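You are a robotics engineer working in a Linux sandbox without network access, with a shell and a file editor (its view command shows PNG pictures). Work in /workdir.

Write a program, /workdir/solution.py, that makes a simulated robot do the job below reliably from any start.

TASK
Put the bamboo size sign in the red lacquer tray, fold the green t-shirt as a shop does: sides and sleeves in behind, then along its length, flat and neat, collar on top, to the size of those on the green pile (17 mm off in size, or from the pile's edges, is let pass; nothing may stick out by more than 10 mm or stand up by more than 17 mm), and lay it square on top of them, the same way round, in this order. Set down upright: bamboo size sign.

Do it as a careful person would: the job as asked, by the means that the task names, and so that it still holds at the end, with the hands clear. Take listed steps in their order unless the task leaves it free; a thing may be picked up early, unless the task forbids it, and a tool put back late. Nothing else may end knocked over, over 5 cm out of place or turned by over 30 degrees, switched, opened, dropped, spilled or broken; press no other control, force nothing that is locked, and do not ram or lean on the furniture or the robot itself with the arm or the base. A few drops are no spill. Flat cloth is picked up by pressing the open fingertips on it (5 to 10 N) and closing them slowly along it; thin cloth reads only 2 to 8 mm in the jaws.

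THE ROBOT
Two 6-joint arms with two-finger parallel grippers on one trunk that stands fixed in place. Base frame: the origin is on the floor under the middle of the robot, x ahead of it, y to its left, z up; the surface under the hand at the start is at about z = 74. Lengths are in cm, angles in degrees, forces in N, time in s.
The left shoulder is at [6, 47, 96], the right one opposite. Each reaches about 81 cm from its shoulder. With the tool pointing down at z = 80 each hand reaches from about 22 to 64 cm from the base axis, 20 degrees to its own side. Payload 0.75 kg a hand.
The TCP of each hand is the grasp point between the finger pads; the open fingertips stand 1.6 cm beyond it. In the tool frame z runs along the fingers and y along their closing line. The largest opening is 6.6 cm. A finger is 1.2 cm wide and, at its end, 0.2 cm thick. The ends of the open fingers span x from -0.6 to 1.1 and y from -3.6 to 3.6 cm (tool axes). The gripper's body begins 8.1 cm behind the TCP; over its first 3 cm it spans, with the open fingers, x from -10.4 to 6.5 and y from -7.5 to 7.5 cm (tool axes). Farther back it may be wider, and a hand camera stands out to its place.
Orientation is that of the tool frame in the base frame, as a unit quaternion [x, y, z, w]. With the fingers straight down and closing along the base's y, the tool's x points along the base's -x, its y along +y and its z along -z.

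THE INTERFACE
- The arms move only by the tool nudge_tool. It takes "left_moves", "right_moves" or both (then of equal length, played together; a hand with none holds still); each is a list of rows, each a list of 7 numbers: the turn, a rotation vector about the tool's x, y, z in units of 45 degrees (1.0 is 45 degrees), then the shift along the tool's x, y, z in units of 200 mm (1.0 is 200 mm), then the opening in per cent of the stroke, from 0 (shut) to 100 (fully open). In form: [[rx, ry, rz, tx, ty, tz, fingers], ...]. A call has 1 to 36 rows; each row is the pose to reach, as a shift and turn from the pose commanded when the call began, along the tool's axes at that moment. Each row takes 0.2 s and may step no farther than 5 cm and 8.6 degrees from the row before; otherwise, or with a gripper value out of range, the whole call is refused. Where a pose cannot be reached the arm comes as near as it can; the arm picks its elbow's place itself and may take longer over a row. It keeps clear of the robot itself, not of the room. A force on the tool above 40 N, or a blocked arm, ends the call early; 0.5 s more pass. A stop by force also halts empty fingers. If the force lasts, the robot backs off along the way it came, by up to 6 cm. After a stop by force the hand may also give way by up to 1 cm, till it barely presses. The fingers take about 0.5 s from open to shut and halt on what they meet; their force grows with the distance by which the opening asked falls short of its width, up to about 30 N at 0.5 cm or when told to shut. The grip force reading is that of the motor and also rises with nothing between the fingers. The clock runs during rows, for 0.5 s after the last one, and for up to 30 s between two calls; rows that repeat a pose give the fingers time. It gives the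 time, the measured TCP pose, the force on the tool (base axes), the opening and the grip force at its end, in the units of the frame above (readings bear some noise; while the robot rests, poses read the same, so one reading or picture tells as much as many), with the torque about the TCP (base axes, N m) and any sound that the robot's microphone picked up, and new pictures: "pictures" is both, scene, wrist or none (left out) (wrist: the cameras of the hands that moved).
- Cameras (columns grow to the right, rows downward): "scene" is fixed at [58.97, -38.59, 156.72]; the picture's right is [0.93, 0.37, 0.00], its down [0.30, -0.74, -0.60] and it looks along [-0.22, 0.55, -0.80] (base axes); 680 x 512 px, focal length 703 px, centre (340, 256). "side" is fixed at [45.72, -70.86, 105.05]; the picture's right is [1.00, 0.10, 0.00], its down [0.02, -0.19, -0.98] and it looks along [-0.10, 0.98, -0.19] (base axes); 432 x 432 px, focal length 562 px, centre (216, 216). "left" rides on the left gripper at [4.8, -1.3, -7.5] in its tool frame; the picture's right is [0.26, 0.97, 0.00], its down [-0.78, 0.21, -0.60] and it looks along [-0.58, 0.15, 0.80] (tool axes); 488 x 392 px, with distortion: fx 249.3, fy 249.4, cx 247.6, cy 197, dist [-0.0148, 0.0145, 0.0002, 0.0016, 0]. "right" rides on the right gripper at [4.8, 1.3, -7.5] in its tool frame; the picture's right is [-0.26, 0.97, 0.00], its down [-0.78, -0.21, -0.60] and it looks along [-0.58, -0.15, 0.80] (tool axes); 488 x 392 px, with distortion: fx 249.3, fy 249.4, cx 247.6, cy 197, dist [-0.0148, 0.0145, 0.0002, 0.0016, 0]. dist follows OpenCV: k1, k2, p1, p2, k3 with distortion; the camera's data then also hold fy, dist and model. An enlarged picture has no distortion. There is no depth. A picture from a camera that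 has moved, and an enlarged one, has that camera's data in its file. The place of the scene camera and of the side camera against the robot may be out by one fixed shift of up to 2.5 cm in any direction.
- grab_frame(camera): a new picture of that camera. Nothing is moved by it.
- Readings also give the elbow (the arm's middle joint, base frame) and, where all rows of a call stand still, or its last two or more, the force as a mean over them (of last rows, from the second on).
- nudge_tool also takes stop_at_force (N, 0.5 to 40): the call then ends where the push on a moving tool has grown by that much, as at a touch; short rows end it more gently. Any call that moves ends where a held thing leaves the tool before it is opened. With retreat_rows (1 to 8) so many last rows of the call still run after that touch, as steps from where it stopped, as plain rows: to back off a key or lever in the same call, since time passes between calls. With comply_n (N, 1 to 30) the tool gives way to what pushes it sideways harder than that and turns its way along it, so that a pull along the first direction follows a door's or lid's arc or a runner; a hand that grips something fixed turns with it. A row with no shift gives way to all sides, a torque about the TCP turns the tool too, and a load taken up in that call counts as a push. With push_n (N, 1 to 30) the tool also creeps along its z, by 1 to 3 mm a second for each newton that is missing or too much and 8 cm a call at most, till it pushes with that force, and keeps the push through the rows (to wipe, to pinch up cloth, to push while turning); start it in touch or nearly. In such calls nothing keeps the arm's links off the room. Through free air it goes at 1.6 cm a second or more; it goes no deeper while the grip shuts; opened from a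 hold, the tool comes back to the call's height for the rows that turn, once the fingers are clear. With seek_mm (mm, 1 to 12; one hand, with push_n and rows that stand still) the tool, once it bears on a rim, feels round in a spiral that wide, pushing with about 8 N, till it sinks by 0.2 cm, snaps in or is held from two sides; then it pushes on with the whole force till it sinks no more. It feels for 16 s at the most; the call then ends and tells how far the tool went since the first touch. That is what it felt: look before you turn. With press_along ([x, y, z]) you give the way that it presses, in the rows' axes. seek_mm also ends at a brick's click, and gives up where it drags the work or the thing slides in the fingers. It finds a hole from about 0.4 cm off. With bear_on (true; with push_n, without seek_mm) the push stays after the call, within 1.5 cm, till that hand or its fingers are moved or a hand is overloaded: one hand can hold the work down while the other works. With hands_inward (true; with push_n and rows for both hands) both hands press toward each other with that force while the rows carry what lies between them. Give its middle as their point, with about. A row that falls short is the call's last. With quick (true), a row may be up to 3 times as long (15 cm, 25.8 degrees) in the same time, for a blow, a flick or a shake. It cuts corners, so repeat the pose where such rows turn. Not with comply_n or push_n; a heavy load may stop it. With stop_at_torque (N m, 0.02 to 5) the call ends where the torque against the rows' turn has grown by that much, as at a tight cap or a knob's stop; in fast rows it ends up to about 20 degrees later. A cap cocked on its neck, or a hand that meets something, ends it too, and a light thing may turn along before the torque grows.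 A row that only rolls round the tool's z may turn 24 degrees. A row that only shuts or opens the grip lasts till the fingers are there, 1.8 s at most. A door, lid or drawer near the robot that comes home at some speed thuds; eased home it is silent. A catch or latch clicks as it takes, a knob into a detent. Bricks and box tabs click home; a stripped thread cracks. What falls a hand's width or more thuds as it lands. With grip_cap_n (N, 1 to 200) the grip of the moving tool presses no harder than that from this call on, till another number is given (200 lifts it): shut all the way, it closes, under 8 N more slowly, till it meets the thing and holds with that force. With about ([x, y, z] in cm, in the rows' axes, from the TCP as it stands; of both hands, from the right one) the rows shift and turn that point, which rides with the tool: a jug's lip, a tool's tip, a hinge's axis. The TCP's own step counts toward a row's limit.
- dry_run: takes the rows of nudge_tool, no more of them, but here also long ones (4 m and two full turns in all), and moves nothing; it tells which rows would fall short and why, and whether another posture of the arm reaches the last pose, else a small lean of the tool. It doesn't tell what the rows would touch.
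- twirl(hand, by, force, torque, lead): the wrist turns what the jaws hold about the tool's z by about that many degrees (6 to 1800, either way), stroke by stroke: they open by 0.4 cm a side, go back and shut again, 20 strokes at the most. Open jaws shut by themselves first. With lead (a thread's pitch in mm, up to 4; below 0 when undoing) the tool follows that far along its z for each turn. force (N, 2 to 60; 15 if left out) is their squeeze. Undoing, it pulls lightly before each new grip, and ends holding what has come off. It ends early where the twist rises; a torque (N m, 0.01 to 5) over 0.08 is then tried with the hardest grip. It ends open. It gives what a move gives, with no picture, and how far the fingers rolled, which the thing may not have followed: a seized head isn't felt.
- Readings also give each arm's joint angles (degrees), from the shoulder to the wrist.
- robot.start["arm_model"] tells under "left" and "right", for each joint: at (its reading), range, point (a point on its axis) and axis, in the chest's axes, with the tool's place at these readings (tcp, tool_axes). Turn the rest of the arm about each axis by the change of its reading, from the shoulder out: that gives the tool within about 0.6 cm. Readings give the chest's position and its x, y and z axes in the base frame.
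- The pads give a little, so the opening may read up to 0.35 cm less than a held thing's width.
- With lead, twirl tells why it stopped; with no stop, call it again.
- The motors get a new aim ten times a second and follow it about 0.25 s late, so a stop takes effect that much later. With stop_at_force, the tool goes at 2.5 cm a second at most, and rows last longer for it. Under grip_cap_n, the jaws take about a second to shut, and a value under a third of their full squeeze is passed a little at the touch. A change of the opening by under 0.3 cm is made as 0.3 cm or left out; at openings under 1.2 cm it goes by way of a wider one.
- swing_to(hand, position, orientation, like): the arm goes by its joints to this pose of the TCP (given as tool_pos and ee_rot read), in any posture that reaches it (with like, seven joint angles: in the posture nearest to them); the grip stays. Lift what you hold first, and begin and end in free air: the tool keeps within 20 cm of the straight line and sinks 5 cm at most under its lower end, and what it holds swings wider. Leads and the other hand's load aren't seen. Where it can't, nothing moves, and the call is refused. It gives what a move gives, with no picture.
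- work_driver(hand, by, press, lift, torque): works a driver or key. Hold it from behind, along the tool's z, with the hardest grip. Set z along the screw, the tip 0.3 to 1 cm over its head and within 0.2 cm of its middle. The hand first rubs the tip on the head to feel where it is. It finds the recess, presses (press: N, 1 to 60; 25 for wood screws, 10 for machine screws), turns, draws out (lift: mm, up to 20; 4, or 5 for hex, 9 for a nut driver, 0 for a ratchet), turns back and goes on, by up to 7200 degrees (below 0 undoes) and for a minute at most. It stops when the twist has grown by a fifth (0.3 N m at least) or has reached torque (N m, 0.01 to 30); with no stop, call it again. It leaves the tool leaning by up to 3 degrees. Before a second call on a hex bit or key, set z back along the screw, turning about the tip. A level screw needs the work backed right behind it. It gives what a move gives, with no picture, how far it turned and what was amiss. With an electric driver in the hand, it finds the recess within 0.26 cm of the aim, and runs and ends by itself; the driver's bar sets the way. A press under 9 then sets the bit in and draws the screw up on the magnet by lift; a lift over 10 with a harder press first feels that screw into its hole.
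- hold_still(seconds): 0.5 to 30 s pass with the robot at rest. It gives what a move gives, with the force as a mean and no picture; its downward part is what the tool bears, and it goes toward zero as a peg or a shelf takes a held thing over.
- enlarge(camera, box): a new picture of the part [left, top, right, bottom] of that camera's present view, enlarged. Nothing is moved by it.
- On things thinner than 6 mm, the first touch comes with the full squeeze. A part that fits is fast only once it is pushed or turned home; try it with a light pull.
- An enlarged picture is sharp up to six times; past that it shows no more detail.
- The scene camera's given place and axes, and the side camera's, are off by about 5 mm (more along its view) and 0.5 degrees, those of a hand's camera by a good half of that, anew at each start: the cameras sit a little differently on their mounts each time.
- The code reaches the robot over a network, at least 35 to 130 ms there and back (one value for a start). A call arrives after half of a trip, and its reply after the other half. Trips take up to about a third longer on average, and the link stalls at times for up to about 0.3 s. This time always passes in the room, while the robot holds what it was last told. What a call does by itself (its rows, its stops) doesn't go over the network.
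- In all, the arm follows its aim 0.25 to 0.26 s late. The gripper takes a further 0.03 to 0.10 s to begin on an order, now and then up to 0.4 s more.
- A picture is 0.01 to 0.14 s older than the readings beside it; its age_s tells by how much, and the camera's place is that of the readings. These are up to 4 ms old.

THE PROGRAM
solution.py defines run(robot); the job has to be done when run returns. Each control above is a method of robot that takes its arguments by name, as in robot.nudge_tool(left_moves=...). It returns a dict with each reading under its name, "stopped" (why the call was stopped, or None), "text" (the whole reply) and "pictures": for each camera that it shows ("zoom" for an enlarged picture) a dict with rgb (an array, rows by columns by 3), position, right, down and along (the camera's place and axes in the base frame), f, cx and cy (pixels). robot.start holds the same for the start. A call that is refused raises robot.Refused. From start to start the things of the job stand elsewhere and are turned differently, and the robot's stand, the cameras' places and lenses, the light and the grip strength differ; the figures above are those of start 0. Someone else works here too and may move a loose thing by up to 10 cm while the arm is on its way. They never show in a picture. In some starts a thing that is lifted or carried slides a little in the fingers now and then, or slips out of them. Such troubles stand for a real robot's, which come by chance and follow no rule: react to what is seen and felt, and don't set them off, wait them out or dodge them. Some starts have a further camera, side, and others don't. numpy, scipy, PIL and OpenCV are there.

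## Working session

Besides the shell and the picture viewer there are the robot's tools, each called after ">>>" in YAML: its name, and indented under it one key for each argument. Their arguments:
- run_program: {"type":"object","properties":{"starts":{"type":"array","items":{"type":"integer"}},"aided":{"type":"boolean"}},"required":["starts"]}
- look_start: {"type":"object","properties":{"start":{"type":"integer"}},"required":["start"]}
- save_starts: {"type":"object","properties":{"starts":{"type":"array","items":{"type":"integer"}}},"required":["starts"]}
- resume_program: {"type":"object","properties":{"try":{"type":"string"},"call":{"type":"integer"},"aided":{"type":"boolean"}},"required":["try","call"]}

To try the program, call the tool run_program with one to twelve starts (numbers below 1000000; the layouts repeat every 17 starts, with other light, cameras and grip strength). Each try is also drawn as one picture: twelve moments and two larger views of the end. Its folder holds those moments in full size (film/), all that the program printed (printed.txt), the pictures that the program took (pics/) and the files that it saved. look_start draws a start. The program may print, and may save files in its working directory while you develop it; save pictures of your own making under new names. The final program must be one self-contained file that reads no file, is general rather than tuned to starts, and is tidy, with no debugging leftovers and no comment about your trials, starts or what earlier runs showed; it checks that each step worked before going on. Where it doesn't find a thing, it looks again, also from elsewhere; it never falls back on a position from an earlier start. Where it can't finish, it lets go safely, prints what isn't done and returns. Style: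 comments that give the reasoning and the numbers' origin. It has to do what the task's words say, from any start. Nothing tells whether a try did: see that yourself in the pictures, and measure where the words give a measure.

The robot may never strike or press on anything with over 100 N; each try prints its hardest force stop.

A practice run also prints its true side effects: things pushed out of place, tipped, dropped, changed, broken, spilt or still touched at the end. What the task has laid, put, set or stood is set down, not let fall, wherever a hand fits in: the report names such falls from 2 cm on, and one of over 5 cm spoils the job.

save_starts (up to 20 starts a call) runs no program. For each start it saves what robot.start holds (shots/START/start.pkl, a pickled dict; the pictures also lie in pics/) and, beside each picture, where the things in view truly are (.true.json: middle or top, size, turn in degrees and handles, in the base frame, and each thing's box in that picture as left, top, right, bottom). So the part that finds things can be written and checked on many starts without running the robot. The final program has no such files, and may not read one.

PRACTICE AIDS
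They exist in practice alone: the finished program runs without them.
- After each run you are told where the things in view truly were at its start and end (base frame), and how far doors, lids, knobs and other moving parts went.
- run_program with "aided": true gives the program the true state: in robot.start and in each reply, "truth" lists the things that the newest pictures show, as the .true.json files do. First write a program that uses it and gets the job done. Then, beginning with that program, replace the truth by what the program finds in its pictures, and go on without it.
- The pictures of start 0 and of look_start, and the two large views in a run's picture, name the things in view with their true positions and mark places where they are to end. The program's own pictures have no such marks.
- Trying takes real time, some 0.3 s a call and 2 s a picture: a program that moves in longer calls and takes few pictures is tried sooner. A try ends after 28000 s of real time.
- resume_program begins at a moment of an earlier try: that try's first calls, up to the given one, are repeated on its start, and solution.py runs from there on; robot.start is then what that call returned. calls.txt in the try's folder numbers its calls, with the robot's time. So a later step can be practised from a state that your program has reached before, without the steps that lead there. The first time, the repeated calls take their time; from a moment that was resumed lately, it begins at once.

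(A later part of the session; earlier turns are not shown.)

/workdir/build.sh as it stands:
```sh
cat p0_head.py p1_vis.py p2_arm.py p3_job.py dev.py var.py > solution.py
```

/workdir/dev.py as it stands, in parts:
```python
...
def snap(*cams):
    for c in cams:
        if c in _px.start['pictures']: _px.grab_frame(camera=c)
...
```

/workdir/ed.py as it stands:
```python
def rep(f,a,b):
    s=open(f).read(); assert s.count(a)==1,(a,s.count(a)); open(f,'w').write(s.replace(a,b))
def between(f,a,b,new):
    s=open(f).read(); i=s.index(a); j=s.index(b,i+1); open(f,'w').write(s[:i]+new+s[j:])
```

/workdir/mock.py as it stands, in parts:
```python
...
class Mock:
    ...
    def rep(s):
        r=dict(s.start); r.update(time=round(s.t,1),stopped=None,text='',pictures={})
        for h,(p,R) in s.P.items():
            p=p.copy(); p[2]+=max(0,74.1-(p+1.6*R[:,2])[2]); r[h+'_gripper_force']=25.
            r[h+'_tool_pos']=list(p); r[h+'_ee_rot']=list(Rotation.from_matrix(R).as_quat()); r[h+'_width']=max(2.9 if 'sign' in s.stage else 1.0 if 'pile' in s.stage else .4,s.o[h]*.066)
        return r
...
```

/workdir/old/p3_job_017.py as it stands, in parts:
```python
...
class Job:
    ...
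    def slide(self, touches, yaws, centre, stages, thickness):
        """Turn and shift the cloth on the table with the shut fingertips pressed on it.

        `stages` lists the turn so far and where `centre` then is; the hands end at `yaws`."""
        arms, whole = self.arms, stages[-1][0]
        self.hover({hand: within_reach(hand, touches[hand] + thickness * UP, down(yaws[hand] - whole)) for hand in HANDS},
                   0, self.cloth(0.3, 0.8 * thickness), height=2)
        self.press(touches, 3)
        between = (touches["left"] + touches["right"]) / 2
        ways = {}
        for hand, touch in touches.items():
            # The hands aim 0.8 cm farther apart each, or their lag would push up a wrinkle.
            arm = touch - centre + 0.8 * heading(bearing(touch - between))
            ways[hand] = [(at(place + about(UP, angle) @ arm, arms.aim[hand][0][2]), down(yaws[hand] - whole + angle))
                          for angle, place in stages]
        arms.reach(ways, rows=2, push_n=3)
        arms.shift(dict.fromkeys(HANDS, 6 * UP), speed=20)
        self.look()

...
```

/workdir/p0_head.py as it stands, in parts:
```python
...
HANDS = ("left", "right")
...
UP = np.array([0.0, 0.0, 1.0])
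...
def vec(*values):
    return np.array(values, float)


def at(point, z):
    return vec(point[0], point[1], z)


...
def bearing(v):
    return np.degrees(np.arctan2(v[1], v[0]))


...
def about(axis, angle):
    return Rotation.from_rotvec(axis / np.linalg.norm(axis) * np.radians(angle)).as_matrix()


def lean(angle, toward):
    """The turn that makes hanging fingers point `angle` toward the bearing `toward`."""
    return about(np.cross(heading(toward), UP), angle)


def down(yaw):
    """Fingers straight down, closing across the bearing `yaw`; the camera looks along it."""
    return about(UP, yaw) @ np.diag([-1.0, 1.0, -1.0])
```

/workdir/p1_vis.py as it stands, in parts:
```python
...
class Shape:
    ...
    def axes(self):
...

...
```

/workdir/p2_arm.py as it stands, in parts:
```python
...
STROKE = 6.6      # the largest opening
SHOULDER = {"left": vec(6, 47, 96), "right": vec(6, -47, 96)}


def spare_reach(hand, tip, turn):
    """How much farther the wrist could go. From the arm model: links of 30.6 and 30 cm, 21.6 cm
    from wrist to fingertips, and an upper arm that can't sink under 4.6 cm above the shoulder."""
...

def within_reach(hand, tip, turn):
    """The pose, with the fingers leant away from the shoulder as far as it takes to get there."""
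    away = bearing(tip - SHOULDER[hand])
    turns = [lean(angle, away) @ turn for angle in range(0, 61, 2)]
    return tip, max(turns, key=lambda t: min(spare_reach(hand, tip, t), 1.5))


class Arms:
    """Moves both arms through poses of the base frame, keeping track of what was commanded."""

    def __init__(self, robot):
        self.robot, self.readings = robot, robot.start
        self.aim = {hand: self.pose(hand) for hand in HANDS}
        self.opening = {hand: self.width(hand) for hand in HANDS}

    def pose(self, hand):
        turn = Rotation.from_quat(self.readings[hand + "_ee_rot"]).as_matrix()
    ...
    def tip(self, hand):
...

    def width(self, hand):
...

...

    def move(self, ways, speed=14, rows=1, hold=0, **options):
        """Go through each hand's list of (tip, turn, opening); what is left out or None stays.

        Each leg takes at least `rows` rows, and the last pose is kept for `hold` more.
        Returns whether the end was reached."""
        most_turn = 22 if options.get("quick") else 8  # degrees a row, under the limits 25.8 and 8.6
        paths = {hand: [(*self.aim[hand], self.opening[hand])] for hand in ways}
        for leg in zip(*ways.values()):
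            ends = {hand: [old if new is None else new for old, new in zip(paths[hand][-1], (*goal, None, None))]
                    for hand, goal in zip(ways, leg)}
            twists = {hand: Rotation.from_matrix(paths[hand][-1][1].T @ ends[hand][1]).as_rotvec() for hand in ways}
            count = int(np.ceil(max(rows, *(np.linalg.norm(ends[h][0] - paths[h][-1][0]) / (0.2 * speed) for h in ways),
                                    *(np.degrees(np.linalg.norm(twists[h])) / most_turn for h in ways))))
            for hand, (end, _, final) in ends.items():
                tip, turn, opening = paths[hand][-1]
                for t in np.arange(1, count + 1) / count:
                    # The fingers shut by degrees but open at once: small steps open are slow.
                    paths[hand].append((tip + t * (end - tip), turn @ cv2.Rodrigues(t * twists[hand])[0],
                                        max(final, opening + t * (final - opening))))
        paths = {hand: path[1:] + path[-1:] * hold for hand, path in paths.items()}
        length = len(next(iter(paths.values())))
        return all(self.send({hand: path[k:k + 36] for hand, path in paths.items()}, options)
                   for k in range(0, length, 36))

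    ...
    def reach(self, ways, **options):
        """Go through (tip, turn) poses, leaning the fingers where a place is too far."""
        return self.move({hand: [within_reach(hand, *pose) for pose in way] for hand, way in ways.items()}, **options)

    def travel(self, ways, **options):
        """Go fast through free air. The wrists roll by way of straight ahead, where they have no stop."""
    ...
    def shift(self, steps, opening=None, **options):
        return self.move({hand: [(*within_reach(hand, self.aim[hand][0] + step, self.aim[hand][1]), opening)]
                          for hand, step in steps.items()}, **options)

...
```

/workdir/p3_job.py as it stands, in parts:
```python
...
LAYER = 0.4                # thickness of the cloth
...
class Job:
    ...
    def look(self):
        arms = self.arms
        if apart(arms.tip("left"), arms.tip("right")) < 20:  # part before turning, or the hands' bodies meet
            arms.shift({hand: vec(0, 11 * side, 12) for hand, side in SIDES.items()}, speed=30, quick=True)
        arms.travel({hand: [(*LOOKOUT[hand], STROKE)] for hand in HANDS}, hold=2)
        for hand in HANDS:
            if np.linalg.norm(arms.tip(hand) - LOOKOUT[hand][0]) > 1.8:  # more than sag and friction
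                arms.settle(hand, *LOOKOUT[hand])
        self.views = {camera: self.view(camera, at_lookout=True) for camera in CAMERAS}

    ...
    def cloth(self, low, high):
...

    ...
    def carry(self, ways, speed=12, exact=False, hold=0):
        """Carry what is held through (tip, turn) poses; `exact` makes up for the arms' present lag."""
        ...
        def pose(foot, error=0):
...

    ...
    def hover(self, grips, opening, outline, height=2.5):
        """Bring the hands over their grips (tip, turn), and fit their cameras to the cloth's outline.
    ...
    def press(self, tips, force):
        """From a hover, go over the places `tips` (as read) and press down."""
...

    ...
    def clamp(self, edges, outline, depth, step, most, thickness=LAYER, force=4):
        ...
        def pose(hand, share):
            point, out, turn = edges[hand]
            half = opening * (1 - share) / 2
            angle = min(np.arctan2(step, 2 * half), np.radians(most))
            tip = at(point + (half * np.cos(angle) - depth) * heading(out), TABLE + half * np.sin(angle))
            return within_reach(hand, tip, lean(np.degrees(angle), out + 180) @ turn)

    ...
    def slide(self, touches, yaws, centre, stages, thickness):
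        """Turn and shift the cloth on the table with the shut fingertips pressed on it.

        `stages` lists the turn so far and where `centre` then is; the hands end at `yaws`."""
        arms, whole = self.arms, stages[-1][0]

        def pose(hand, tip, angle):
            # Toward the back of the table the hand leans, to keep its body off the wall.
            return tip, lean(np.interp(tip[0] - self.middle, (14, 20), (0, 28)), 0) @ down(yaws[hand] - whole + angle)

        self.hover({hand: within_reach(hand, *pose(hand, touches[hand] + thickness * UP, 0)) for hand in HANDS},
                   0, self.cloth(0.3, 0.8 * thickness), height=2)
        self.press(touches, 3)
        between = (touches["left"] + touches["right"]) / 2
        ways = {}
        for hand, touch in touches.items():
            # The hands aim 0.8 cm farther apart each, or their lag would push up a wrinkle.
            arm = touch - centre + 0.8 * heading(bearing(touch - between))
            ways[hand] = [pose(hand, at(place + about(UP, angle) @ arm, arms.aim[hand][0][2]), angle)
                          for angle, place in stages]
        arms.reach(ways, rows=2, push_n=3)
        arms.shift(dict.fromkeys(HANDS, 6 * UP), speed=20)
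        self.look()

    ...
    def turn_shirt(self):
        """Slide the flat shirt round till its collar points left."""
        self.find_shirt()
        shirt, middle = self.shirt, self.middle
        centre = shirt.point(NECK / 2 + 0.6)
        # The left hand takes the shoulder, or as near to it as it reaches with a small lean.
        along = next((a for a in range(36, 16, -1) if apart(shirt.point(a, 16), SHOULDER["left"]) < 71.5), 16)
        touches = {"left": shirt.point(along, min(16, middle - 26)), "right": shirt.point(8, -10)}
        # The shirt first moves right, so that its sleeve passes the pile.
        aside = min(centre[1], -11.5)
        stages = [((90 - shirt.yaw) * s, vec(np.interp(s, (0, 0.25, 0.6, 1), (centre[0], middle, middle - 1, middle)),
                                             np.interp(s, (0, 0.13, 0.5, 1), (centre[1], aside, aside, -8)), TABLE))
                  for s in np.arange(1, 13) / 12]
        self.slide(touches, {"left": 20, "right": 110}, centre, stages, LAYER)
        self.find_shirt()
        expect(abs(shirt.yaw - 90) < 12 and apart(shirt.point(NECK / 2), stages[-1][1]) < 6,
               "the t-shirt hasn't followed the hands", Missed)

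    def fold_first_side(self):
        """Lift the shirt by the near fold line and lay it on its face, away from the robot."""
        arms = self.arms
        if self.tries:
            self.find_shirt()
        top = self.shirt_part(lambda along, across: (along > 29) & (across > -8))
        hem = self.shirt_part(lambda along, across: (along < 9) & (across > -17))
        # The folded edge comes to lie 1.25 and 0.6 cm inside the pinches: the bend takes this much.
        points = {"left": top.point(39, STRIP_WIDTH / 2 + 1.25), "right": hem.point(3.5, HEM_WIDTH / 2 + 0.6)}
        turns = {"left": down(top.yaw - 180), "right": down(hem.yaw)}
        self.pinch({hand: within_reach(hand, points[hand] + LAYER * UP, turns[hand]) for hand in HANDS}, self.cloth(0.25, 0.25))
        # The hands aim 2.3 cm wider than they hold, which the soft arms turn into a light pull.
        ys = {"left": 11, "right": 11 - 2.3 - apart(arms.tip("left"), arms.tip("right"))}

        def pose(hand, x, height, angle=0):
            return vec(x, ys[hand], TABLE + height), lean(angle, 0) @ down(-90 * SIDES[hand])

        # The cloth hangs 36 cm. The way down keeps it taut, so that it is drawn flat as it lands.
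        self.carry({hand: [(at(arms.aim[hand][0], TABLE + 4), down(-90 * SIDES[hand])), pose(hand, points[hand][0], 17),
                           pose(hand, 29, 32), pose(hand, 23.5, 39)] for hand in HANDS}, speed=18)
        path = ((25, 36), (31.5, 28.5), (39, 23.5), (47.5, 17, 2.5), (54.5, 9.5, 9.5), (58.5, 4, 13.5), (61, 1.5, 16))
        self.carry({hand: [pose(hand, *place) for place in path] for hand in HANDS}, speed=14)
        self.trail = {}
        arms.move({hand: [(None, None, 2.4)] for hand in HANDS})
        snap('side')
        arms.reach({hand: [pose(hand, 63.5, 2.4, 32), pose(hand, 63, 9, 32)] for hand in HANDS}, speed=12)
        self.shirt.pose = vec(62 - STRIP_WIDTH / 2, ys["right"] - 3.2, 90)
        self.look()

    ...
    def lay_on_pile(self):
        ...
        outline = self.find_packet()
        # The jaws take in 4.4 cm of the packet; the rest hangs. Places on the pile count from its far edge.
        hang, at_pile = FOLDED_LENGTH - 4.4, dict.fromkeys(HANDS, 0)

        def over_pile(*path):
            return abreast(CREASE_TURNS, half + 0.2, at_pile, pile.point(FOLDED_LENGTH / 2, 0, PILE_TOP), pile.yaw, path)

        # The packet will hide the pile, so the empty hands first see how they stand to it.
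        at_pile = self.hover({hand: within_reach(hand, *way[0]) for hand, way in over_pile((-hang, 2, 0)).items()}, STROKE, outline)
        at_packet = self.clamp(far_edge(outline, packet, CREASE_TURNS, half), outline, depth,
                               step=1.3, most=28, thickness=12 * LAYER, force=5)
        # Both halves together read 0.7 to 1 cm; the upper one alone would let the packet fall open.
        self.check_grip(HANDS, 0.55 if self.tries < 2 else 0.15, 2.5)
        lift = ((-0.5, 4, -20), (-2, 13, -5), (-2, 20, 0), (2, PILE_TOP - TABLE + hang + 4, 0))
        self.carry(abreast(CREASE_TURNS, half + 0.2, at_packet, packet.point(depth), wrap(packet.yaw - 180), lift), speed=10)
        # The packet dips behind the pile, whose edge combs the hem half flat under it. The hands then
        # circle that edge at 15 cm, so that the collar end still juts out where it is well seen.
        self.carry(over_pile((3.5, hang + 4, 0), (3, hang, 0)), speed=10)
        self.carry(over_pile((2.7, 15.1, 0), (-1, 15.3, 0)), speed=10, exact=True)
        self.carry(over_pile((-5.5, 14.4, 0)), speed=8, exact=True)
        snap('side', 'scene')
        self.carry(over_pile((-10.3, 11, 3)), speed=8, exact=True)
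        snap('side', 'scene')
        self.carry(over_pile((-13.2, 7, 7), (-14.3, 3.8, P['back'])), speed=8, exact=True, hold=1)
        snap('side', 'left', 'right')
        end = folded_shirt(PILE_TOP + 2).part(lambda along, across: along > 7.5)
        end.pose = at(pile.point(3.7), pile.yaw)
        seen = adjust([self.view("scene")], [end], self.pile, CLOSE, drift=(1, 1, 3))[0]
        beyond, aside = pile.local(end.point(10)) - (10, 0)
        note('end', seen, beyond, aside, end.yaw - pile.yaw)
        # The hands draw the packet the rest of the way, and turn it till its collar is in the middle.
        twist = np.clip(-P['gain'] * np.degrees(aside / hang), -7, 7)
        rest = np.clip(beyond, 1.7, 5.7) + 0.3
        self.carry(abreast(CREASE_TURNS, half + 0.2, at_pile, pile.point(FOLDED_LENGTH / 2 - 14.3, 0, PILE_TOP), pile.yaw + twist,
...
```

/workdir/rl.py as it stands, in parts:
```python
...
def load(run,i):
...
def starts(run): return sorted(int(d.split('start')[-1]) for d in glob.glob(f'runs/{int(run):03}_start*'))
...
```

```bash
cd /workdir && python3 - <<'E'
from ed import *
import re
f='p2_arm.py'
between(f,'def within_reach','class Arms','')
rep(f,'''"right": vec(6, -47, 96)}
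''','''"right": vec(6, -47, 96)}
# Corners of the gripper's body, from the fingertips along the tool's axes.
BODY = np.array([(x, side * y, z) for x, y in ((6.5, 2.5), (2.5, 7.5), (-2.5, 7.5), (-10.4, 2.5))
                 for side in (1, -1) for z in (-9.7, -13)])
''')
rep(f,'''        self.opening = {hand: self.width(hand) for hand in HANDS}
''','''        self.opening = {hand: self.width(hand) for hand in HANDS}
        self.wall = np.inf  # the x that the hands' bodies stay short of
''')
rep(f,'''    def move(self, ways''','''    def within_reach(self, hand, tip, turn):
        """The pose, with the fingers leant as far as it takes to get there and to keep off the wall."""
        away = bearing(tip - SHOULDER[hand])
        turn = max((lean(angle, away) @ turn for angle in range(0, 61, 2)),
                   key=lambda t: min(spare_reach(hand, tip, t), 1.5))
        return tip, min((lean(angle, 0) @ turn for angle in range(0, 41, 2)),
                        key=lambda t: max(tip[0] + max(BODY @ t[0]), self.wall))

    def move(self, ways''')
s=open(f).read().replace('[within_reach(','[self.within_reach(').replace('*within_reach(','*self.within_reach('); open(f,'w').write(s)
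f='p3_job.py'
between(f,'        arms, whole = self.arms, stages[-1][0]','        self.press(touches, 3)','''        arms, whole = self.arms, stages[-1][0]
        self.hover({hand: (touches[hand] + thickness * UP, down(yaws[hand] - whole)) for hand in HANDS},
                   0, self.cloth(0.3, 0.8 * thickness), height=2)
''')
rep(f,"[pose(hand, at(place + about(UP, angle) @ arm, arms.aim[hand][0][2]), angle)","[(at(place + about(UP, angle) @ arm, arms.aim[hand][0][2]), down(yaws[hand] - whole + angle))")
rep(f,'''        arms = self.arms
        arms.travel({hand: [(tip + (height + 7)''','''        arms = self.arms
        grips = {hand: arms.within_reach(hand, *grip) for hand, grip in grips.items()}
        arms.travel({hand: [(tip + (height + 7)''')
rep(f,"return within_reach(hand, tip, lean","return arms.within_reach(hand, tip, lean")
rep(f,"{hand: within_reach(hand, points[hand] + LAYER * UP, turns[hand]) for","{hand: (points[hand] + LAYER * UP, turns[hand]) for")
rep(f,"{hand: within_reach(hand, *way[0]) for","{hand: way[0] for")
rep(f,'''        shirt, middle = self.shirt, self.middle
''','''        shirt, middle = self.shirt, self.middle
        self.arms.wall = middle + 25.7  # unlike the sign, cloth doesn't mind a hand that leans more
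''')
between(f,"        self.carry(over_pile((2.7, 15.1, 0), (-1","        snap('side', 'left', 'right')\n        end","""        self.carry(over_pile((2.7, 15.1, 0)), speed=10, exact=True)
        ways = over_pile((-1, 15.3, 0), (-5.5, 14.4, 0), (-10.3, 11, 3), (-13.2, 7, 7))
        # While its upper arm has to rise, friction holds the right hand this much lower.
        ways["right"] = [(tip + rise * UP, turn) for (tip, turn), rise in zip(ways["right"], (1.5, 1.7, 1, 0))]
        self.carry({h: w[:2] for h, w in ways.items()}, speed=8, exact=True); snap('side', 'scene'); _l = {h: arms.aim[h][0] - ways[h][1][0] for h in HANDS}
        self.carry({h: [(t + _l[h], r) for t, r in w[2:3]] for h, w in ways.items()}, speed=8); snap('side', 'scene')
        self.carry({h: [(t + _l[h], r) for t, r in w[3:]] for h, w in ways.items()}, speed=8)
        self.carry(over_pile((-14.3, 3.8, P['back'])), speed=8, exact=True, hold=1)
""")
E
grep -n "within_reach" p3_job.py; sh build.sh; for i in 0 8 10; do python3 mock.py q $i & done; wait; python3 - <<'E'
from rl import *
for i in starts(17):
    L,S,P=load(17,i); print(i%17,round(S[2][2]['middle'],1),end=' | ')
E
```

```text
284:        grips = {hand: arms.within_reach(hand, *grip) for hand, grip in grips.items()}
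332:            return arms.within_reach(hand, tip, lean(np.degrees(angle), out + 180) @ turn)
8 sim time 176 {'turn_shirt l platform': 1.1, 'turn_shirt r platform': 1.3, 'fold_second_side l wall': 1.8, 'turn_strip l platform': 1.7, 'fold_in_half l table': 1.3, 'fold_in_half l platform': 1.2, 'fold_in_half r table': 1.7, 'fold_in_half r platform': 1.2, 'fetch_pile l platform': 1.8, 'lay_on_pile hands': 1.3, 'lay_on_pile l pile': 1.4}
10 sim time 175 {'fold_in_half l table': 1.3, 'fold_in_half l platform': 1.2, 'fold_in_half l pile': 0.3, 'fold_in_half r table': 1.7, 'fold_in_half r platform': 1.2, 'lay_on_pile hands': 1.2, 'lay_on_pile l pile': 0.3, 'lay_on_pile r reach': 0.6}
0 sim time 176 {'move_sign l wall': 1.3, 'turn_strip l platform': 1.7, 'fold_in_half l table': 1.2, 'fold_in_half l platform': 1.2, 'fold_in_half l pile': 1.4, 'fold_in_half r table': 1.7, 'fold_in_half r platform': 1.2, 'lay_on_pile hands': 1.3, 'lay_on_pile l pile': 0.3}
13 44.5 | 14 43.6 | 15 44.3 | 16 49.5 | 0 44.9 | 1 44.2 | 2 45.2 | 4 45.2 | 7 43.6 | 8 40.6 | 10 49.5 | 12 49.7 | 
```

>>> run_program:
  starts: [306,309,311,312,313,314,315,316,317,318,319,322]
  aided: true

```text
start 306: the program ran to its end; ended at 203 s after 178 calls; force stops 0; side effects: none; picture: runs/018_start306/film.png
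truly, at the start (base frame, cm): bamboo size sign middle [33.2, 31.3, 80.9], turned -83.0 degrees; red lacquer tray top [64.4, 30.9, 74.5], turned -81.0 degrees; green t-shirt middle [44.7, -6.5, 74.2], its own corners (two of the hem, then the upper outer ends) [[21.9, 10.6, 74.2], [21.2, -22.7, 74.2], [55.7, -32.0, 74.3], [56.7, 18.5, 74.3]], the middle of its top edge [65.0, -6.9, 74.2], 100% lying open; folded green t-shirt middle [33.5, 31.7, 77.1], turned -87.0 degrees; folded green t-shirt middle [34.7, 31.1, 75.0], turned -90.0 degrees; tea towel middle [37.4, 58.1, 75.4], its own corners [[40.0, 56.5, 74.1], [45.5, 52.7, 74.1], [32.6, 50.9, 74.1], [26.9, 67.8, 74.7]], 37% lying open; lacquer tray middle [64.4, 30.9, 74.6], turned -81.0 degrees
truly, at the end (base frame, cm): bamboo size sign middle [63.9, 30.4, 77.2], turned -80.0 degrees; red lacquer tray top [64.4, 30.9, 74.5], turned -81.0 degrees; green t-shirt middle [32.0, 32.3, 79.5], its own corners (two of the hem, then the upper outer ends) [[42.6, 38.1, 78.7], [42.8, 28.9, 79.6], [32.9, 37.1, 79.5], [38.1, 27.8, 80.8]], the middle of its top edge [43.1, 31.2, 79.2], 27% lying open; folded green t-shirt middle [33.5, 31.4, 77.1], turned -88.0 degrees; folded green t-shirt middle [34.9, 31.6, 75.0], turned -89.0 degrees

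start 309: the program ran to its end; ended at 188 s after 178 calls; force stops 0; side effects: none; picture: runs/018_start309/film.png
truly, at the start (base frame, cm): bamboo size sign middle [33.2, 32.7, 80.9], turned -82.0 degrees; red lacquer tray top [57.6, 32.3, 74.5], turned -81.0 degrees; green t-shirt middle [47.0, -6.0, 74.2], its own corners (two of the hem, then the upper outer ends) [[25.9, 13.2, 74.2], [22.1, -19.9, 74.2], [55.6, -32.3, 74.3], [61.2, 17.8, 74.3]], the middle of its top edge [67.2, -8.2, 74.2], 100% lying open; folded green t-shirt middle [33.5, 33.0, 77.1], turned -86.0 degrees; folded green t-shirt middle [34.8, 32.5, 75.0], turned -89.0 degrees; lacquer tray middle [57.6, 32.3, 74.6], turned -81.0 degrees; tea towel middle [37.4, 58.1, 75.4], its own corners [[40.0, 56.5, 74.1], [45.5, 52.7, 74.1], [32.6, 50.9, 74.1], [26.9, 67.8, 74.7]], 37% lying open
truly, at the end (base frame, cm): bamboo size sign middle [57.7, 32.3, 77.2], turned -83.0 degrees; red lacquer tray top [57.6, 32.3, 74.5], turned -81.0 degrees; green t-shirt middle [31.9, 32.1, 79.5], its own corners (two of the hem, then the upper outer ends) [[43.7, 34.7, 79.4], [42.5, 29.5, 80.3], [33.4, 36.9, 79.3], [35.9, 26.7, 80.8]], the middle of its top edge [42.9, 32.1, 79.9], 26% lying open; folded green t-shirt middle [34.0, 32.3, 77.1], turned -92.0 degrees; folded green t-shirt middle [35.3, 31.8, 75.0], turned -93.0 degrees

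start 311: the program ran to its end; ended at 196 s after 178 calls; force stops 0; side effects: none; picture: runs/018_start311/film.png
truly, at the start (base frame, cm): bamboo size sign middle [32.7, 32.5, 80.9], turned -82.0 degrees; red lacquer tray top [59.1, 37.2, 74.5], turned -91.0 degrees; green t-shirt middle [48.6, -7.7, 74.2], its own corners (two of the hem, then the upper outer ends) [[27.1, 11.1, 74.2], [24.0, -22.1, 74.2], [57.7, -33.8, 74.3], [62.4, 16.4, 74.3]], the middle of its top edge [68.8, -9.5, 74.2], 100% lying open; folded green t-shirt middle [33.0, 32.9, 77.1], turned -86.0 degrees; folded green t-shirt middle [34.4, 32.4, 75.0], turned -88.0 degrees; lacquer tray middle [59.1, 37.2, 74.6], turned -91.0 degrees; tea towel middle [37.4, 58.1, 75.4], its own corners [[40.0, 56.5, 74.1], [45.5, 52.7, 74.1], [32.6, 50.9, 74.1], [26.9, 67.8, 74.7]], 37% lying open
truly, at the end (base frame, cm): bamboo size sign middle [59.4, 37.6, 77.2], turned -92.0 degrees; red lacquer tray top [59.1, 37.2, 74.5], turned -91.0 degrees; green t-shirt middle [30.7, 33.5, 79.4], its own corners (two of the hem, then the upper outer ends) [[41.3, 37.6, 78.7], [39.5, 28.6, 79.6], [30.3, 38.0, 79.3], [37.0, 30.7, 80.0]], the middle of its top edge [41.9, 36.0, 79.0], 28% lying open; folded green t-shirt middle [32.6, 33.0, 77.1], turned -87.0 degrees; folded green t-shirt middle [34.2, 33.4, 75.0], turned -87.0 degrees

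start 312: the program ran to its end; ended at 194 s after 178 calls; force stops 0; side effects: none; picture: runs/018_start312/film.png
truly, at the start (base frame, cm): bamboo size sign middle [33.4, 32.3, 80.9], turned -81.0 degrees; red lacquer tray top [58.5, 34.1, 74.5], turned -100.0 degrees; green t-shirt middle [47.4, -5.6, 74.2], its own corners (two of the hem, then the upper outer ends) [[25.5, 12.8, 74.2], [23.1, -20.4, 74.2], [57.0, -31.5, 74.3], [60.5, 18.7, 74.3]], the middle of its top edge [67.6, -7.0, 74.2], 100% lying open; folded green t-shirt middle [33.7, 32.6, 77.1], turned -85.0 degrees; folded green t-shirt middle [35.0, 32.2, 75.0], turned -87.0 degrees; lacquer tray middle [58.5, 34.1, 74.6], turned -100.0 degrees; tea towel middle [37.4, 58.1, 75.4], its own corners [[40.0, 56.5, 74.1], [45.5, 52.7, 74.1], [32.6, 50.9, 74.1], [26.9, 67.8, 74.7]], 37% lying open
truly, at the end (base frame, cm): bamboo size sign middle [59.1, 34.3, 77.2], turned -99.0 degrees; red lacquer tray top [58.5, 34.1, 74.5], turned -100.0 degrees; green t-shirt middle [31.6, 33.0, 79.3], its own corners (two of the hem, then the upper outer ends) [[41.7, 37.7, 78.5], [42.8, 30.7, 79.2], [32.2, 38.6, 79.2], [36.6, 28.4, 80.5]], the middle of its top edge [42.7, 34.7, 78.4], 28% lying open; folded green t-shirt middle [33.6, 32.1, 77.1], turned -85.0 degrees; folded green t-shirt middle [35.0, 32.7, 75.0], turned -86.0 degrees

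start 313: the program ran to its end; ended at 196 s after 178 calls; force stops 0; side effects: none; picture: runs/018_start313/film.png
truly, at the start (base frame, cm): bamboo size sign middle [33.0, 31.4, 80.9], turned -90.0 degrees; red lacquer tray top [62.0, 36.7, 74.5], turned -90.0 degrees; green t-shirt middle [45.7, -7.1, 74.2], its own corners (two of the hem, then the upper outer ends) [[25.3, 12.9, 74.2], [20.3, -20.0, 74.2], [53.2, -33.8, 74.3], [60.9, 16.1, 74.3]], the middle of its top edge [65.8, -10.2, 74.2], 100% lying open; folded green t-shirt middle [33.3, 31.7, 77.1], turned -94.0 degrees; folded green t-shirt middle [34.3, 30.4, 75.0], turned -97.0 degrees; tea towel middle [37.4, 58.1, 75.4], its own corners [[40.0, 56.5, 74.1], [45.5, 52.7, 74.1], [32.6, 50.9, 74.1], [26.9, 67.8, 74.7]], 37% lying open; lacquer tray middle [62.0, 36.7, 74.6], turned -90.0 degrees
truly, at the end (base frame, cm): bamboo size sign middle [61.0, 36.3, 77.2], turned -93.0 degrees; red lacquer tray top [62.0, 36.7, 74.5], turned -90.0 degrees; green t-shirt middle [32.7, 31.4, 79.4], its own corners (two of the hem, then the upper outer ends) [[45.1, 32.8, 79.7], [43.7, 26.1, 79.0], [36.1, 35.8, 79.1], [34.7, 26.7, 80.8]], the middle of its top edge [43.1, 31.1, 79.9], 26% lying open; folded green t-shirt middle [33.8, 30.9, 77.1], turned -99.0 degrees; folded green t-shirt middle [34.8, 29.8, 75.0], turned -101.0 degrees

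start 314: the program ran to its end; ended at 203 s after 177 calls; force stops 0; side effects: none; picture: runs/018_start314/film.png
truly, at the start (base frame, cm): bamboo size sign middle [28.7, 32.2, 80.9], turned -86.0 degrees; red lacquer tray top [55.6, 29.4, 74.5], turned -85.0 degrees; green t-shirt middle [41.5, -6.7, 74.2], its own corners (two of the hem, then the upper outer ends) [[18.7, 10.4, 74.2], [18.0, -22.9, 74.2], [52.5, -32.2, 74.3], [53.5, 18.3, 74.3]], the middle of its top edge [61.8, -7.1, 74.2], 100% lying open; folded green t-shirt middle [29.1, 32.6, 77.1], turned -90.0 degrees; folded green t-shirt middle [30.1, 31.7, 75.0], turned -92.0 degrees; lacquer tray middle [55.6, 29.4, 74.6], turned -85.0 degrees; tea towel middle [32.4, 58.1, 75.4], its own corners [[35.0, 56.5, 74.1], [40.5, 52.7, 74.1], [27.6, 50.9, 74.1], [21.9, 67.8, 74.7]], 37% lying open
truly, at the end (base frame, cm): bamboo size sign middle [56.5, 29.6, 77.2], turned -83.0 degrees; red lacquer tray top [55.6, 29.4, 74.5], turned -85.0 degrees; green t-shirt middle [30.0, 32.8, 79.4], its own corners (two of the hem, then the upper outer ends) [[39.6, 36.2, 79.4], [40.0, 30.3, 78.6], [31.5, 41.4, 79.2], [36.0, 27.2, 80.7]], the middle of its top edge [40.9, 31.0, 78.3], 25% lying open; folded green t-shirt middle [29.9, 32.5, 77.1], turned -90.0 degrees; folded green t-shirt middle [30.9, 32.3, 75.0], turned -90.0 degrees

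start 315: the program ran to its end; ended at 195 s after 178 calls; force stops 0; side effects: none; picture: runs/018_start315/film.png
truly, at the start (base frame, cm): bamboo size sign middle [32.8, 29.7, 80.9], turned -90.0 degrees; red lacquer tray top [60.4, 32.7, 74.5], turned -95.0 degrees; green t-shirt middle [47.2, -7.0, 74.2], its own corners (two of the hem, then the upper outer ends) [[25.8, 11.9, 74.2], [22.5, -21.3, 74.2], [56.2, -33.2, 74.3], [61.1, 17.0, 74.3]], the middle of its top edge [67.4, -8.9, 74.2], 100% lying open; folded green t-shirt middle [33.1, 30.0, 77.1], turned -93.0 degrees; folded green t-shirt middle [34.1, 28.8, 75.0], turned -96.0 degrees; lacquer tray middle [60.4, 32.7, 74.6], turned -95.0 degrees; tea towel middle [37.4, 58.1, 75.4], its own corners [[40.0, 56.5, 74.1], [45.5, 52.7, 74.1], [32.6, 50.9, 74.1], [26.9, 67.8, 74.7]], 37% lying open
truly, at the end (base frame, cm): bamboo size sign middle [61.5, 33.0, 77.2], turned -91.0 degrees; red lacquer tray top [60.4, 32.7, 74.5], turned -95.0 degrees; green t-shirt middle [31.6, 31.1, 79.5], its own corners (two of the hem, then the upper outer ends) [[44.2, 33.9, 79.3], [40.8, 30.0, 79.9], [33.7, 35.9, 79.5], [34.9, 25.2, 80.9]], the middle of its top edge [42.5, 29.8, 79.2], 25% lying open; folded green t-shirt middle [33.4, 29.6, 77.1], turned -93.0 degrees; folded green t-shirt middle [34.5, 29.2, 75.0], turned -94.0 degrees

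start 316: the program ran to its end; ended at 201 s after 180 calls; force stops 0; side effects: none; picture: runs/018_start316/film.png
truly, at the start (base frame, cm): bamboo size sign middle [37.9, 29.6, 80.9], turned -79.0 degrees; red lacquer tray top [62.3, 30.3, 74.5], turned -81.0 degrees; green t-shirt middle [51.0, -12.2, 74.2], its own corners (two of the hem, then the upper outer ends) [[30.7, 7.8, 74.2], [25.6, -25.1, 74.2], [58.4, -38.8, 74.2], [66.2, 11.0, 74.3]], the middle of its top edge [71.1, -15.3, 74.2], 100% lying open; folded green t-shirt middle [38.1, 29.9, 77.1], turned -83.0 degrees; folded green t-shirt middle [39.5, 29.7, 75.0], turned -86.0 degrees; lacquer tray middle [62.3, 30.3, 74.6], turned -81.0 degrees; tea towel middle [42.4, 53.1, 75.4], its own corners [[45.0, 51.5, 74.1], [50.5, 47.7, 74.1], [37.6, 45.9, 74.1], [31.9, 62.8, 74.7]], 37% lying open
truly, at the end (base frame, cm): bamboo size sign middle [62.4, 29.9, 77.2], turned -83.0 degrees; red lacquer tray top [62.3, 30.3, 74.5], turned -81.0 degrees; green t-shirt middle [36.5, 30.0, 79.3], its own corners (two of the hem, then the upper outer ends) [[47.8, 35.5, 78.8], [47.2, 29.2, 79.3], [37.5, 35.8, 79.2], [41.5, 26.0, 79.6]], the middle of its top edge [47.1, 32.6, 79.2], 27% lying open; folded green t-shirt middle [37.7, 29.6, 77.1], turned -82.0 degrees; folded green t-shirt middle [39.3, 30.5, 75.0], turned -81.0 degrees

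start 317: the program ran to its end; ended at 195 s after 177 calls; force stops 0; side effects: none; picture: runs/018_start317/film.png
truly, at the start (base frame, cm): bamboo size sign middle [32.4, 30.2, 80.9], turned -88.0 degrees; red lacquer tray top [60.3, 30.7, 74.5], turned -63.0 degrees; green t-shirt middle [47.9, -5.9, 74.2], its own corners (two of the hem, then the upper outer ends) [[25.9, 12.2, 74.2], [23.7, -21.1, 74.2], [57.7, -31.9, 74.3], [61.0, 18.5, 74.3]], the middle of its top edge [68.2, -7.2, 74.2], 100% lying open; folded green t-shirt middle [32.7, 30.5, 77.1], turned -92.0 degrees; folded green t-shirt middle [33.7, 29.5, 75.0], turned -94.0 degrees; lacquer tray middle [60.3, 30.7, 74.6], turned -63.0 degrees; tea towel middle [37.4, 58.1, 75.4], its own corners [[40.0, 56.5, 74.1], [45.5, 52.7, 74.1], [32.6, 50.9, 74.1], [26.9, 67.8, 74.7]], 37% lying open
truly, at the end (base frame, cm): bamboo size sign middle [60.3, 30.6, 77.2], turned -63.0 degrees; red lacquer tray top [60.3, 30.7, 74.5], turned -63.0 degrees; green t-shirt middle [31.5, 30.3, 79.4], its own corners (two of the hem, then the upper outer ends) [[43.1, 32.8, 78.9], [42.8, 26.5, 79.8], [32.9, 35.5, 79.1], [36.2, 26.3, 80.3]], the middle of its top edge [42.2, 29.7, 79.6], 26% lying open; folded green t-shirt middle [32.9, 29.9, 77.1], turned -93.0 degrees; folded green t-shirt middle [34.0, 29.4, 75.0], turned -93.0 degrees

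start 318: the program ran to its end; ended at 193 s after 178 calls; force stops 0; side effects: none; picture: runs/018_start318/film.png
truly, at the start (base frame, cm): bamboo size sign middle [38.3, 30.3, 80.9], turned -87.0 degrees; red lacquer tray top [60.5, 34.6, 74.5], turned -98.0 degrees; green t-shirt middle [49.4, -10.7, 74.2], its own corners (two of the hem, then the upper outer ends) [[27.4, 7.4, 74.2], [25.2, -25.8, 74.2], [59.2, -36.7, 74.3], [62.5, 13.7, 74.3]], the middle of its top edge [69.7, -12.1, 74.2], 100% lying open; folded green t-shirt middle [38.7, 30.6, 77.1], turned -91.0 degrees; folded green t-shirt middle [39.7, 29.7, 75.0], turned -93.0 degrees; lacquer tray middle [60.5, 34.6, 74.6], turned -98.0 degrees; tea towel middle [42.4, 53.1, 75.4], its own corners [[45.0, 51.5, 74.1], [50.5, 47.7, 74.1], [37.6, 45.9, 74.1], [31.9, 62.8, 74.7]], 37% lying open
truly, at the end (base frame, cm): bamboo size sign middle [61.2, 34.2, 77.2], turned -96.0 degrees; red lacquer tray top [60.5, 34.6, 74.5], turned -98.0 degrees; green t-shirt middle [37.7, 31.7, 79.4], its own corners (two of the hem, then the upper outer ends) [[49.6, 36.6, 78.5], [48.3, 28.4, 78.7], [40.1, 36.5, 79.1], [42.9, 27.1, 81.0]], the middle of its top edge [48.2, 31.6, 78.9], 26% lying open; folded green t-shirt middle [39.1, 30.0, 77.1], turned -91.0 degrees; folded green t-shirt middle [40.2, 30.0, 75.0], turned -91.0 degrees

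start 319: the program ran to its end; ended at 192 s after 178 calls; force stops 0; side effects: none; picture: runs/018_start319/film.png
truly, at the start (base frame, cm): bamboo size sign middle [32.9, 30.7, 80.9], turned -86.0 degrees; red lacquer tray top [61.2, 27.8, 74.5], turned -90.0 degrees; green t-shirt middle [49.2, -12.3, 74.2], its own corners (two of the hem, then the upper outer ends) [[27.4, 6.1, 74.2], [24.9, -27.1, 74.2], [58.7, -38.3, 74.3], [62.5, 12.0, 74.2]], the middle of its top edge [69.4, -13.8, 74.2], 100% lying open; folded green t-shirt middle [33.2, 31.0, 77.1], turned -90.0 degrees; folded green t-shirt middle [34.3, 30.2, 75.0], turned -93.0 degrees; tea towel middle [37.4, 53.1, 75.4], its own corners [[40.0, 51.5, 74.1], [45.5, 47.7, 74.1], [32.6, 45.9, 74.1], [26.9, 62.8, 74.7]], 37% lying open; lacquer tray middle [61.2, 27.8, 74.6], turned -90.0 degrees
truly, at the end (base frame, cm): bamboo size sign middle [61.4, 27.5, 77.2], turned -87.0 degrees; red lacquer tray top [61.2, 27.8, 74.5], turned -90.0 degrees; green t-shirt middle [31.9, 31.6, 79.3], its own corners (two of the hem, then the upper outer ends) [[42.5, 36.3, 78.6], [42.5, 29.3, 78.7], [33.7, 36.8, 79.4], [36.5, 26.2, 79.6]], the middle of its top edge [43.2, 30.6, 78.6], 27% lying open; folded green t-shirt middle [33.6, 29.9, 77.1], turned -90.0 degrees; folded green t-shirt middle [34.6, 29.7, 75.0], turned -91.0 degrees

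start 322: the program ran to its end; ended at 214 s after 178 calls; force stops 0; side effects: none; picture: runs/018_start322/film.png
truly, at the start (base frame, cm): bamboo size sign middle [38.4, 31.2, 80.9], turned -90.0 degrees; red lacquer tray top [65.3, 29.7, 74.5], turned -93.0 degrees; green t-shirt middle [50.4, -12.1, 74.2], its own corners (two of the hem, then the upper outer ends) [[29.4, 7.2, 74.2], [25.5, -25.9, 74.2], [58.8, -38.5, 74.3], [64.7, 11.6, 74.3]], the middle of its top edge [70.6, -14.4, 74.2], 100% lying open; folded green t-shirt middle [38.7, 31.5, 77.1], turned -94.0 degrees; folded green t-shirt middle [39.7, 30.2, 75.0], turned -96.0 degrees; tea towel middle [42.4, 53.1, 75.4], its own corners [[45.0, 51.5, 74.1], [50.5, 47.7, 74.1], [37.6, 45.9, 74.1], [31.9, 62.8, 74.7]], 37% lying open; lacquer tray middle [65.3, 29.7, 74.6], turned -93.0 degrees
truly, at the end (base frame, cm): bamboo size sign middle [65.6, 29.4, 77.2], turned -76.0 degrees; red lacquer tray top [65.3, 29.7, 74.5], turned -93.0 degrees; green t-shirt middle [36.9, 31.1, 79.4], its own corners (two of the hem, then the upper outer ends) [[49.3, 32.7, 79.5], [46.8, 28.1, 79.9], [38.2, 35.6, 79.1], [40.2, 25.2, 80.2]], the middle of its top edge [47.9, 30.2, 80.0], 27% lying open; folded green t-shirt middle [39.3, 31.2, 77.1], turned -96.0 degrees; folded green t-shirt middle [40.3, 30.4, 75.0], turned -97.0 degrees
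```

```bash
cd /workdir && cp p3_job.py old/p3_job_018.py && python3 fin.py 18; grep -h "MISSED\|FAILED" runs/018_*/log.txt; cat > t27.py <<'E'
from rl import *
import re
run=int(sys.argv[1])
for i in starts(run):
    L,S,P=load(run,i); K={s[0]:s for s in S}
    if 'check_pile' not in K: continue
    def T(k,n='green t-shirt'): return [t for p in P if p['k']<=k for t in p['truth'] or [] if t['name']==n and (n[0]=='g' or t['centre'][2]>76)][-1]
    p=T(K['lay_on_pile'][1],'folded green t-shirt'); y=p['yaw']+90; A=about(UP,y); f=lambda q:(np.array(q)-at(p['centre'],78.2))@A
    txt=open(f'runs/{run:03}_start{i}/log.txt').read(); o=f"{i} "+re.findall('# end (.*)',txt)[0]
    for q in [q for q in P if q['who'].endswith(('lay_on_pile.snap','lay_on_pile.view')) and q['c']=='scene'][-4:]:
        l,r=f(tip(q['r'],'left')),f(tip(q['r'],'right')); n=f(T(q['k'])['neck']); g=lambda v:' '.join('%.1f'%x for x in v)
        o+=f" | h {g((l+r)/2)} d {g((l-r)[::2])} n {g(n)}"
    print(o)
E
python3 t27.py 18; python3 ends.py 18 4 lay_on_pile.look:left:0
```

```text
306 FL[ 8.3 10.8] FR[ 9.4 -7.2] NL[-10.5   8.9] NR[-10.5  -7.9] neck[ 9.6 -0.5] ctr[-1.5  1. ] yaw 4 top 3.2 grip  hem 0.33/0.33
309 FL[7.7 8.9] FR[ 8.4 -7.1] NL[-11.8   7.5] NR[-10.5 -10.3] neck[8.9 0.1] ctr[-2.1 -0.3] yaw 7 top 3.3 grip  hem 0.26/0.29
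311 FL[ 6.7 11.8] FR[ 7.1 -9.5] NL[-11.5   8. ] NR[-9.4 -9.7] neck[9.4 2.5] ctr[-1.9  0.6] yaw 7 top 3.4 grip  hem 0.3/0.65
312 FL[ 8.2 10.8] FR[ 9.1 -7. ] NL[-11.7   9.2] NR[-11.   -8.4] neck[9.3 1.8] ctr[-1.9  1.1] yaw 4 top 3.1 grip  hem 0.28/0.41
313 FL[10.2  7.8] FR[ 8.9 -7.8] NL[-10.7   8.6] NR[-9.5 -8.9] neck[9.2 1.7] ctr[-1.2  0.3] yaw 0 top 3.5 grip  hem 0.42/0.42
314 FL[10.5  9. ] FR[11.4 -7.6] NL[-8.9  8.2] NR[-9.  -8.3] neck[11.  -1.5] ctr[0.1 0.3] yaw 2 top 3.2 grip  hem 0.32/0.29
315 FL[9.6 9.7] FR[10.5 -4.6] NL[-10.8   9.7] NR[-11.2  -7.6] neck[9.1 0.7] ctr[-1.9  1.4] yaw 4 top 3.6 grip  hem 0.4/0.3
316 FL[9.6 9.6] FR[ 9.1 -7. ] NL[-10.8   8.3] NR[-10.4  -8.1] neck[9.7 1.7] ctr[-1.1  0.6] yaw 3 top 3.5 grip  hem 0.3/0.32
317 FL[ 7.7 10.1] FR[ 8.9 -7.5] NL[-11.2   8.3] NR[-9.9 -8.7] neck[9.3 0.3] ctr[-1.4  0.3] yaw 5 top 3.0 grip  hem 0.32/0.32
318 FL[ 9.3 11.1] FR[ 9.1 -6.1] NL[-10.8   9.5] NR[-10.9  -8. ] neck[9.1 1.8] ctr[-1.4  1.7] yaw 5 top 3.6 grip  hem 0.35/0.35
319 FL[ 8.7 10.6] FR[ 8.8 -7.2] NL[-11.1   9.5] NR[-11.1  -7.4] neck[9.6 0.7] ctr[-1.7  1.7] yaw 2 top 3.3 grip  hem 0.3/0.42
322 FL[8. 9.] FR[ 8.  -8.2] NL[-11.1   8.5] NR[-11.7  -9.7] neck[ 8.7 -0.1] ctr[-2.4 -0.4] yaw 3 top 3.0 grip  hem 0.35/0.34
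306 0.69 3.49 0.42 0.14 | h 1.3 0.7 11.4 d 0.2 -1.6 n 13.5 -0.4 -0.7 | h -2.9 0.4 4.0 d -0.1 0.4 n 12.7 -0.6 0.2 | h -7.0 0.4 2.0 d 0.0 -0.0 n 9.7 -0.3 1.2 | h -9.6 0.3 8.1 d -0.5 1.7 n 9.6 -0.6 1.0
309 0.5 4.17 0.16 0.04 | h 0.9 1.1 11.5 d 0.8 -1.6 n 14.0 -0.2 -0.1 | h -3.0 1.0 4.2 d 0.7 -0.0 n 13.4 0.3 1.2 | h -7.7 0.7 2.1 d 0.0 -0.0 n 9.2 1.0 1.8 | h -10.7 0.6 8.0 d 0.3 2.1 n 8.8 0.2 1.7
311 0.7 3.07 0.28 0.85 | h 1.3 0.1 11.6 d -0.9 -0.6 n 12.7 2.3 -1.0 | h -3.1 -0.1 3.8 d -0.7 0.8 n 12.3 2.3 -0.1 | h -6.7 0.1 2.0 d -0.9 -0.2 n 9.6 2.7 1.0 | h -9.6 0.2 8.4 d -1.0 1.2 n 9.5 2.4 0.9
312 0.32 4.17 0.05 0.33 | h 1.4 0.6 10.7 d -0.0 -0.2 n 14.1 2.1 -2.6 | h -2.7 0.3 4.1 d 0.1 0.2 n 14.0 1.7 -1.4 | h -7.6 0.5 2.3 d -0.3 -0.5 n 9.9 2.5 0.3 | h -10.4 0.4 8.3 d -0.6 1.4 n 9.2 1.5 0.2
313 0.59 2.85 -0.05 0.28 | h 1.7 0.2 11.6 d -0.8 -1.7 n 12.1 0.8 0.8 | h -2.2 -0.1 4.0 d -1.0 0.5 n 11.6 1.2 1.5 | h -5.5 -0.2 2.0 d -0.6 0.6 n 9.4 1.8 1.5 | h -8.6 -0.2 8.4 d -1.1 1.3 n 9.1 1.7 1.7
314 0.16 3.44 0.21 -0.02 | h 1.9 0.5 11.5 d 0.2 -1.4 n 13.5 -2.0 -2.2 | h -2.4 0.4 4.2 d 0.2 -0.2 n 13.2 -1.9 -1.1 | h -6.2 0.5 2.0 d -0.3 -0.0 n 11.1 -1.1 0.1 | h -8.8 0.2 7.8 d -0.6 2.5 n 10.9 -1.6 0.1
315 0.79 3.83 -0.14 -0.12 | h 1.6 0.2 11.0 d 0.5 -0.3 n 13.8 1.2 -0.8 | h -2.5 0.1 4.2 d 0.6 0.2 n 12.6 0.9 0.0 | h -6.9 0.0 2.1 d 0.2 -0.3 n 9.5 1.1 1.2 | h -10.1 -0.1 8.0 d 0.2 1.6 n 9.2 0.7 1.1
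316 0.29 3.03 -0.26 0.31 | h 1.3 0.5 11.1 d 0.4 -0.6 n 12.2 0.2 0.0 | h -2.5 0.3 4.3 d -0.5 -0.2 n 11.4 0.3 0.7 | h -6.4 -0.1 1.9 d -0.6 -0.1 n 9.7 1.5 1.4 | h -9.0 -0.6 7.7 d -1.5 1.7 n 9.7 1.6 1.0
317 0.9 2.81 0.35 1.21 | h 0.7 0.7 11.2 d 0.0 -1.3 n 12.1 -0.5 1.0 | h -3.1 0.6 4.3 d -0.4 -0.2 n 11.5 -0.1 1.5 | h -6.5 0.7 2.1 d -0.3 -0.0 n 9.4 0.5 1.7 | h -9.5 0.6 8.1 d -0.5 2.0 n 9.3 0.2 1.4
318 0.5 3.74 0.48 0.11 | h 1.3 0.3 11.5 d 0.3 -0.1 n 12.8 2.7 -1.2 | h -2.8 0.1 4.0 d 0.0 0.8 n 12.7 2.8 -0.4 | h -7.1 0.4 2.3 d -0.1 -0.5 n 9.5 2.0 0.8 | h -10.0 0.4 8.3 d -0.2 1.2 n 9.0 1.2 0.7
319 0.66 3.13 0.32 0.13 | h 0.8 1.0 11.0 d 0.5 -0.9 n 12.4 0.6 -1.2 | h -3.4 0.7 3.9 d 0.4 0.3 n 12.1 0.5 -0.4 | h -7.0 0.8 2.1 d -0.0 -0.1 n 9.9 0.7 0.4 | h -9.8 0.8 8.2 d 0.1 1.5 n 9.6 0.6 0.4
322 0.91 3.17 -0.37 0.34 | h 1.1 0.6 11.2 d 0.1 -0.9 n 12.8 -0.4 0.0 | h -2.8 0.4 4.2 d -0.2 0.0 n 12.0 0.1 1.0 | h -6.8 0.1 2.0 d -0.3 0.5 n 8.9 0.3 1.8 | h -9.7 0.0 8.1 d 0.1 2.4 n 8.7 -0.0 1.8
```

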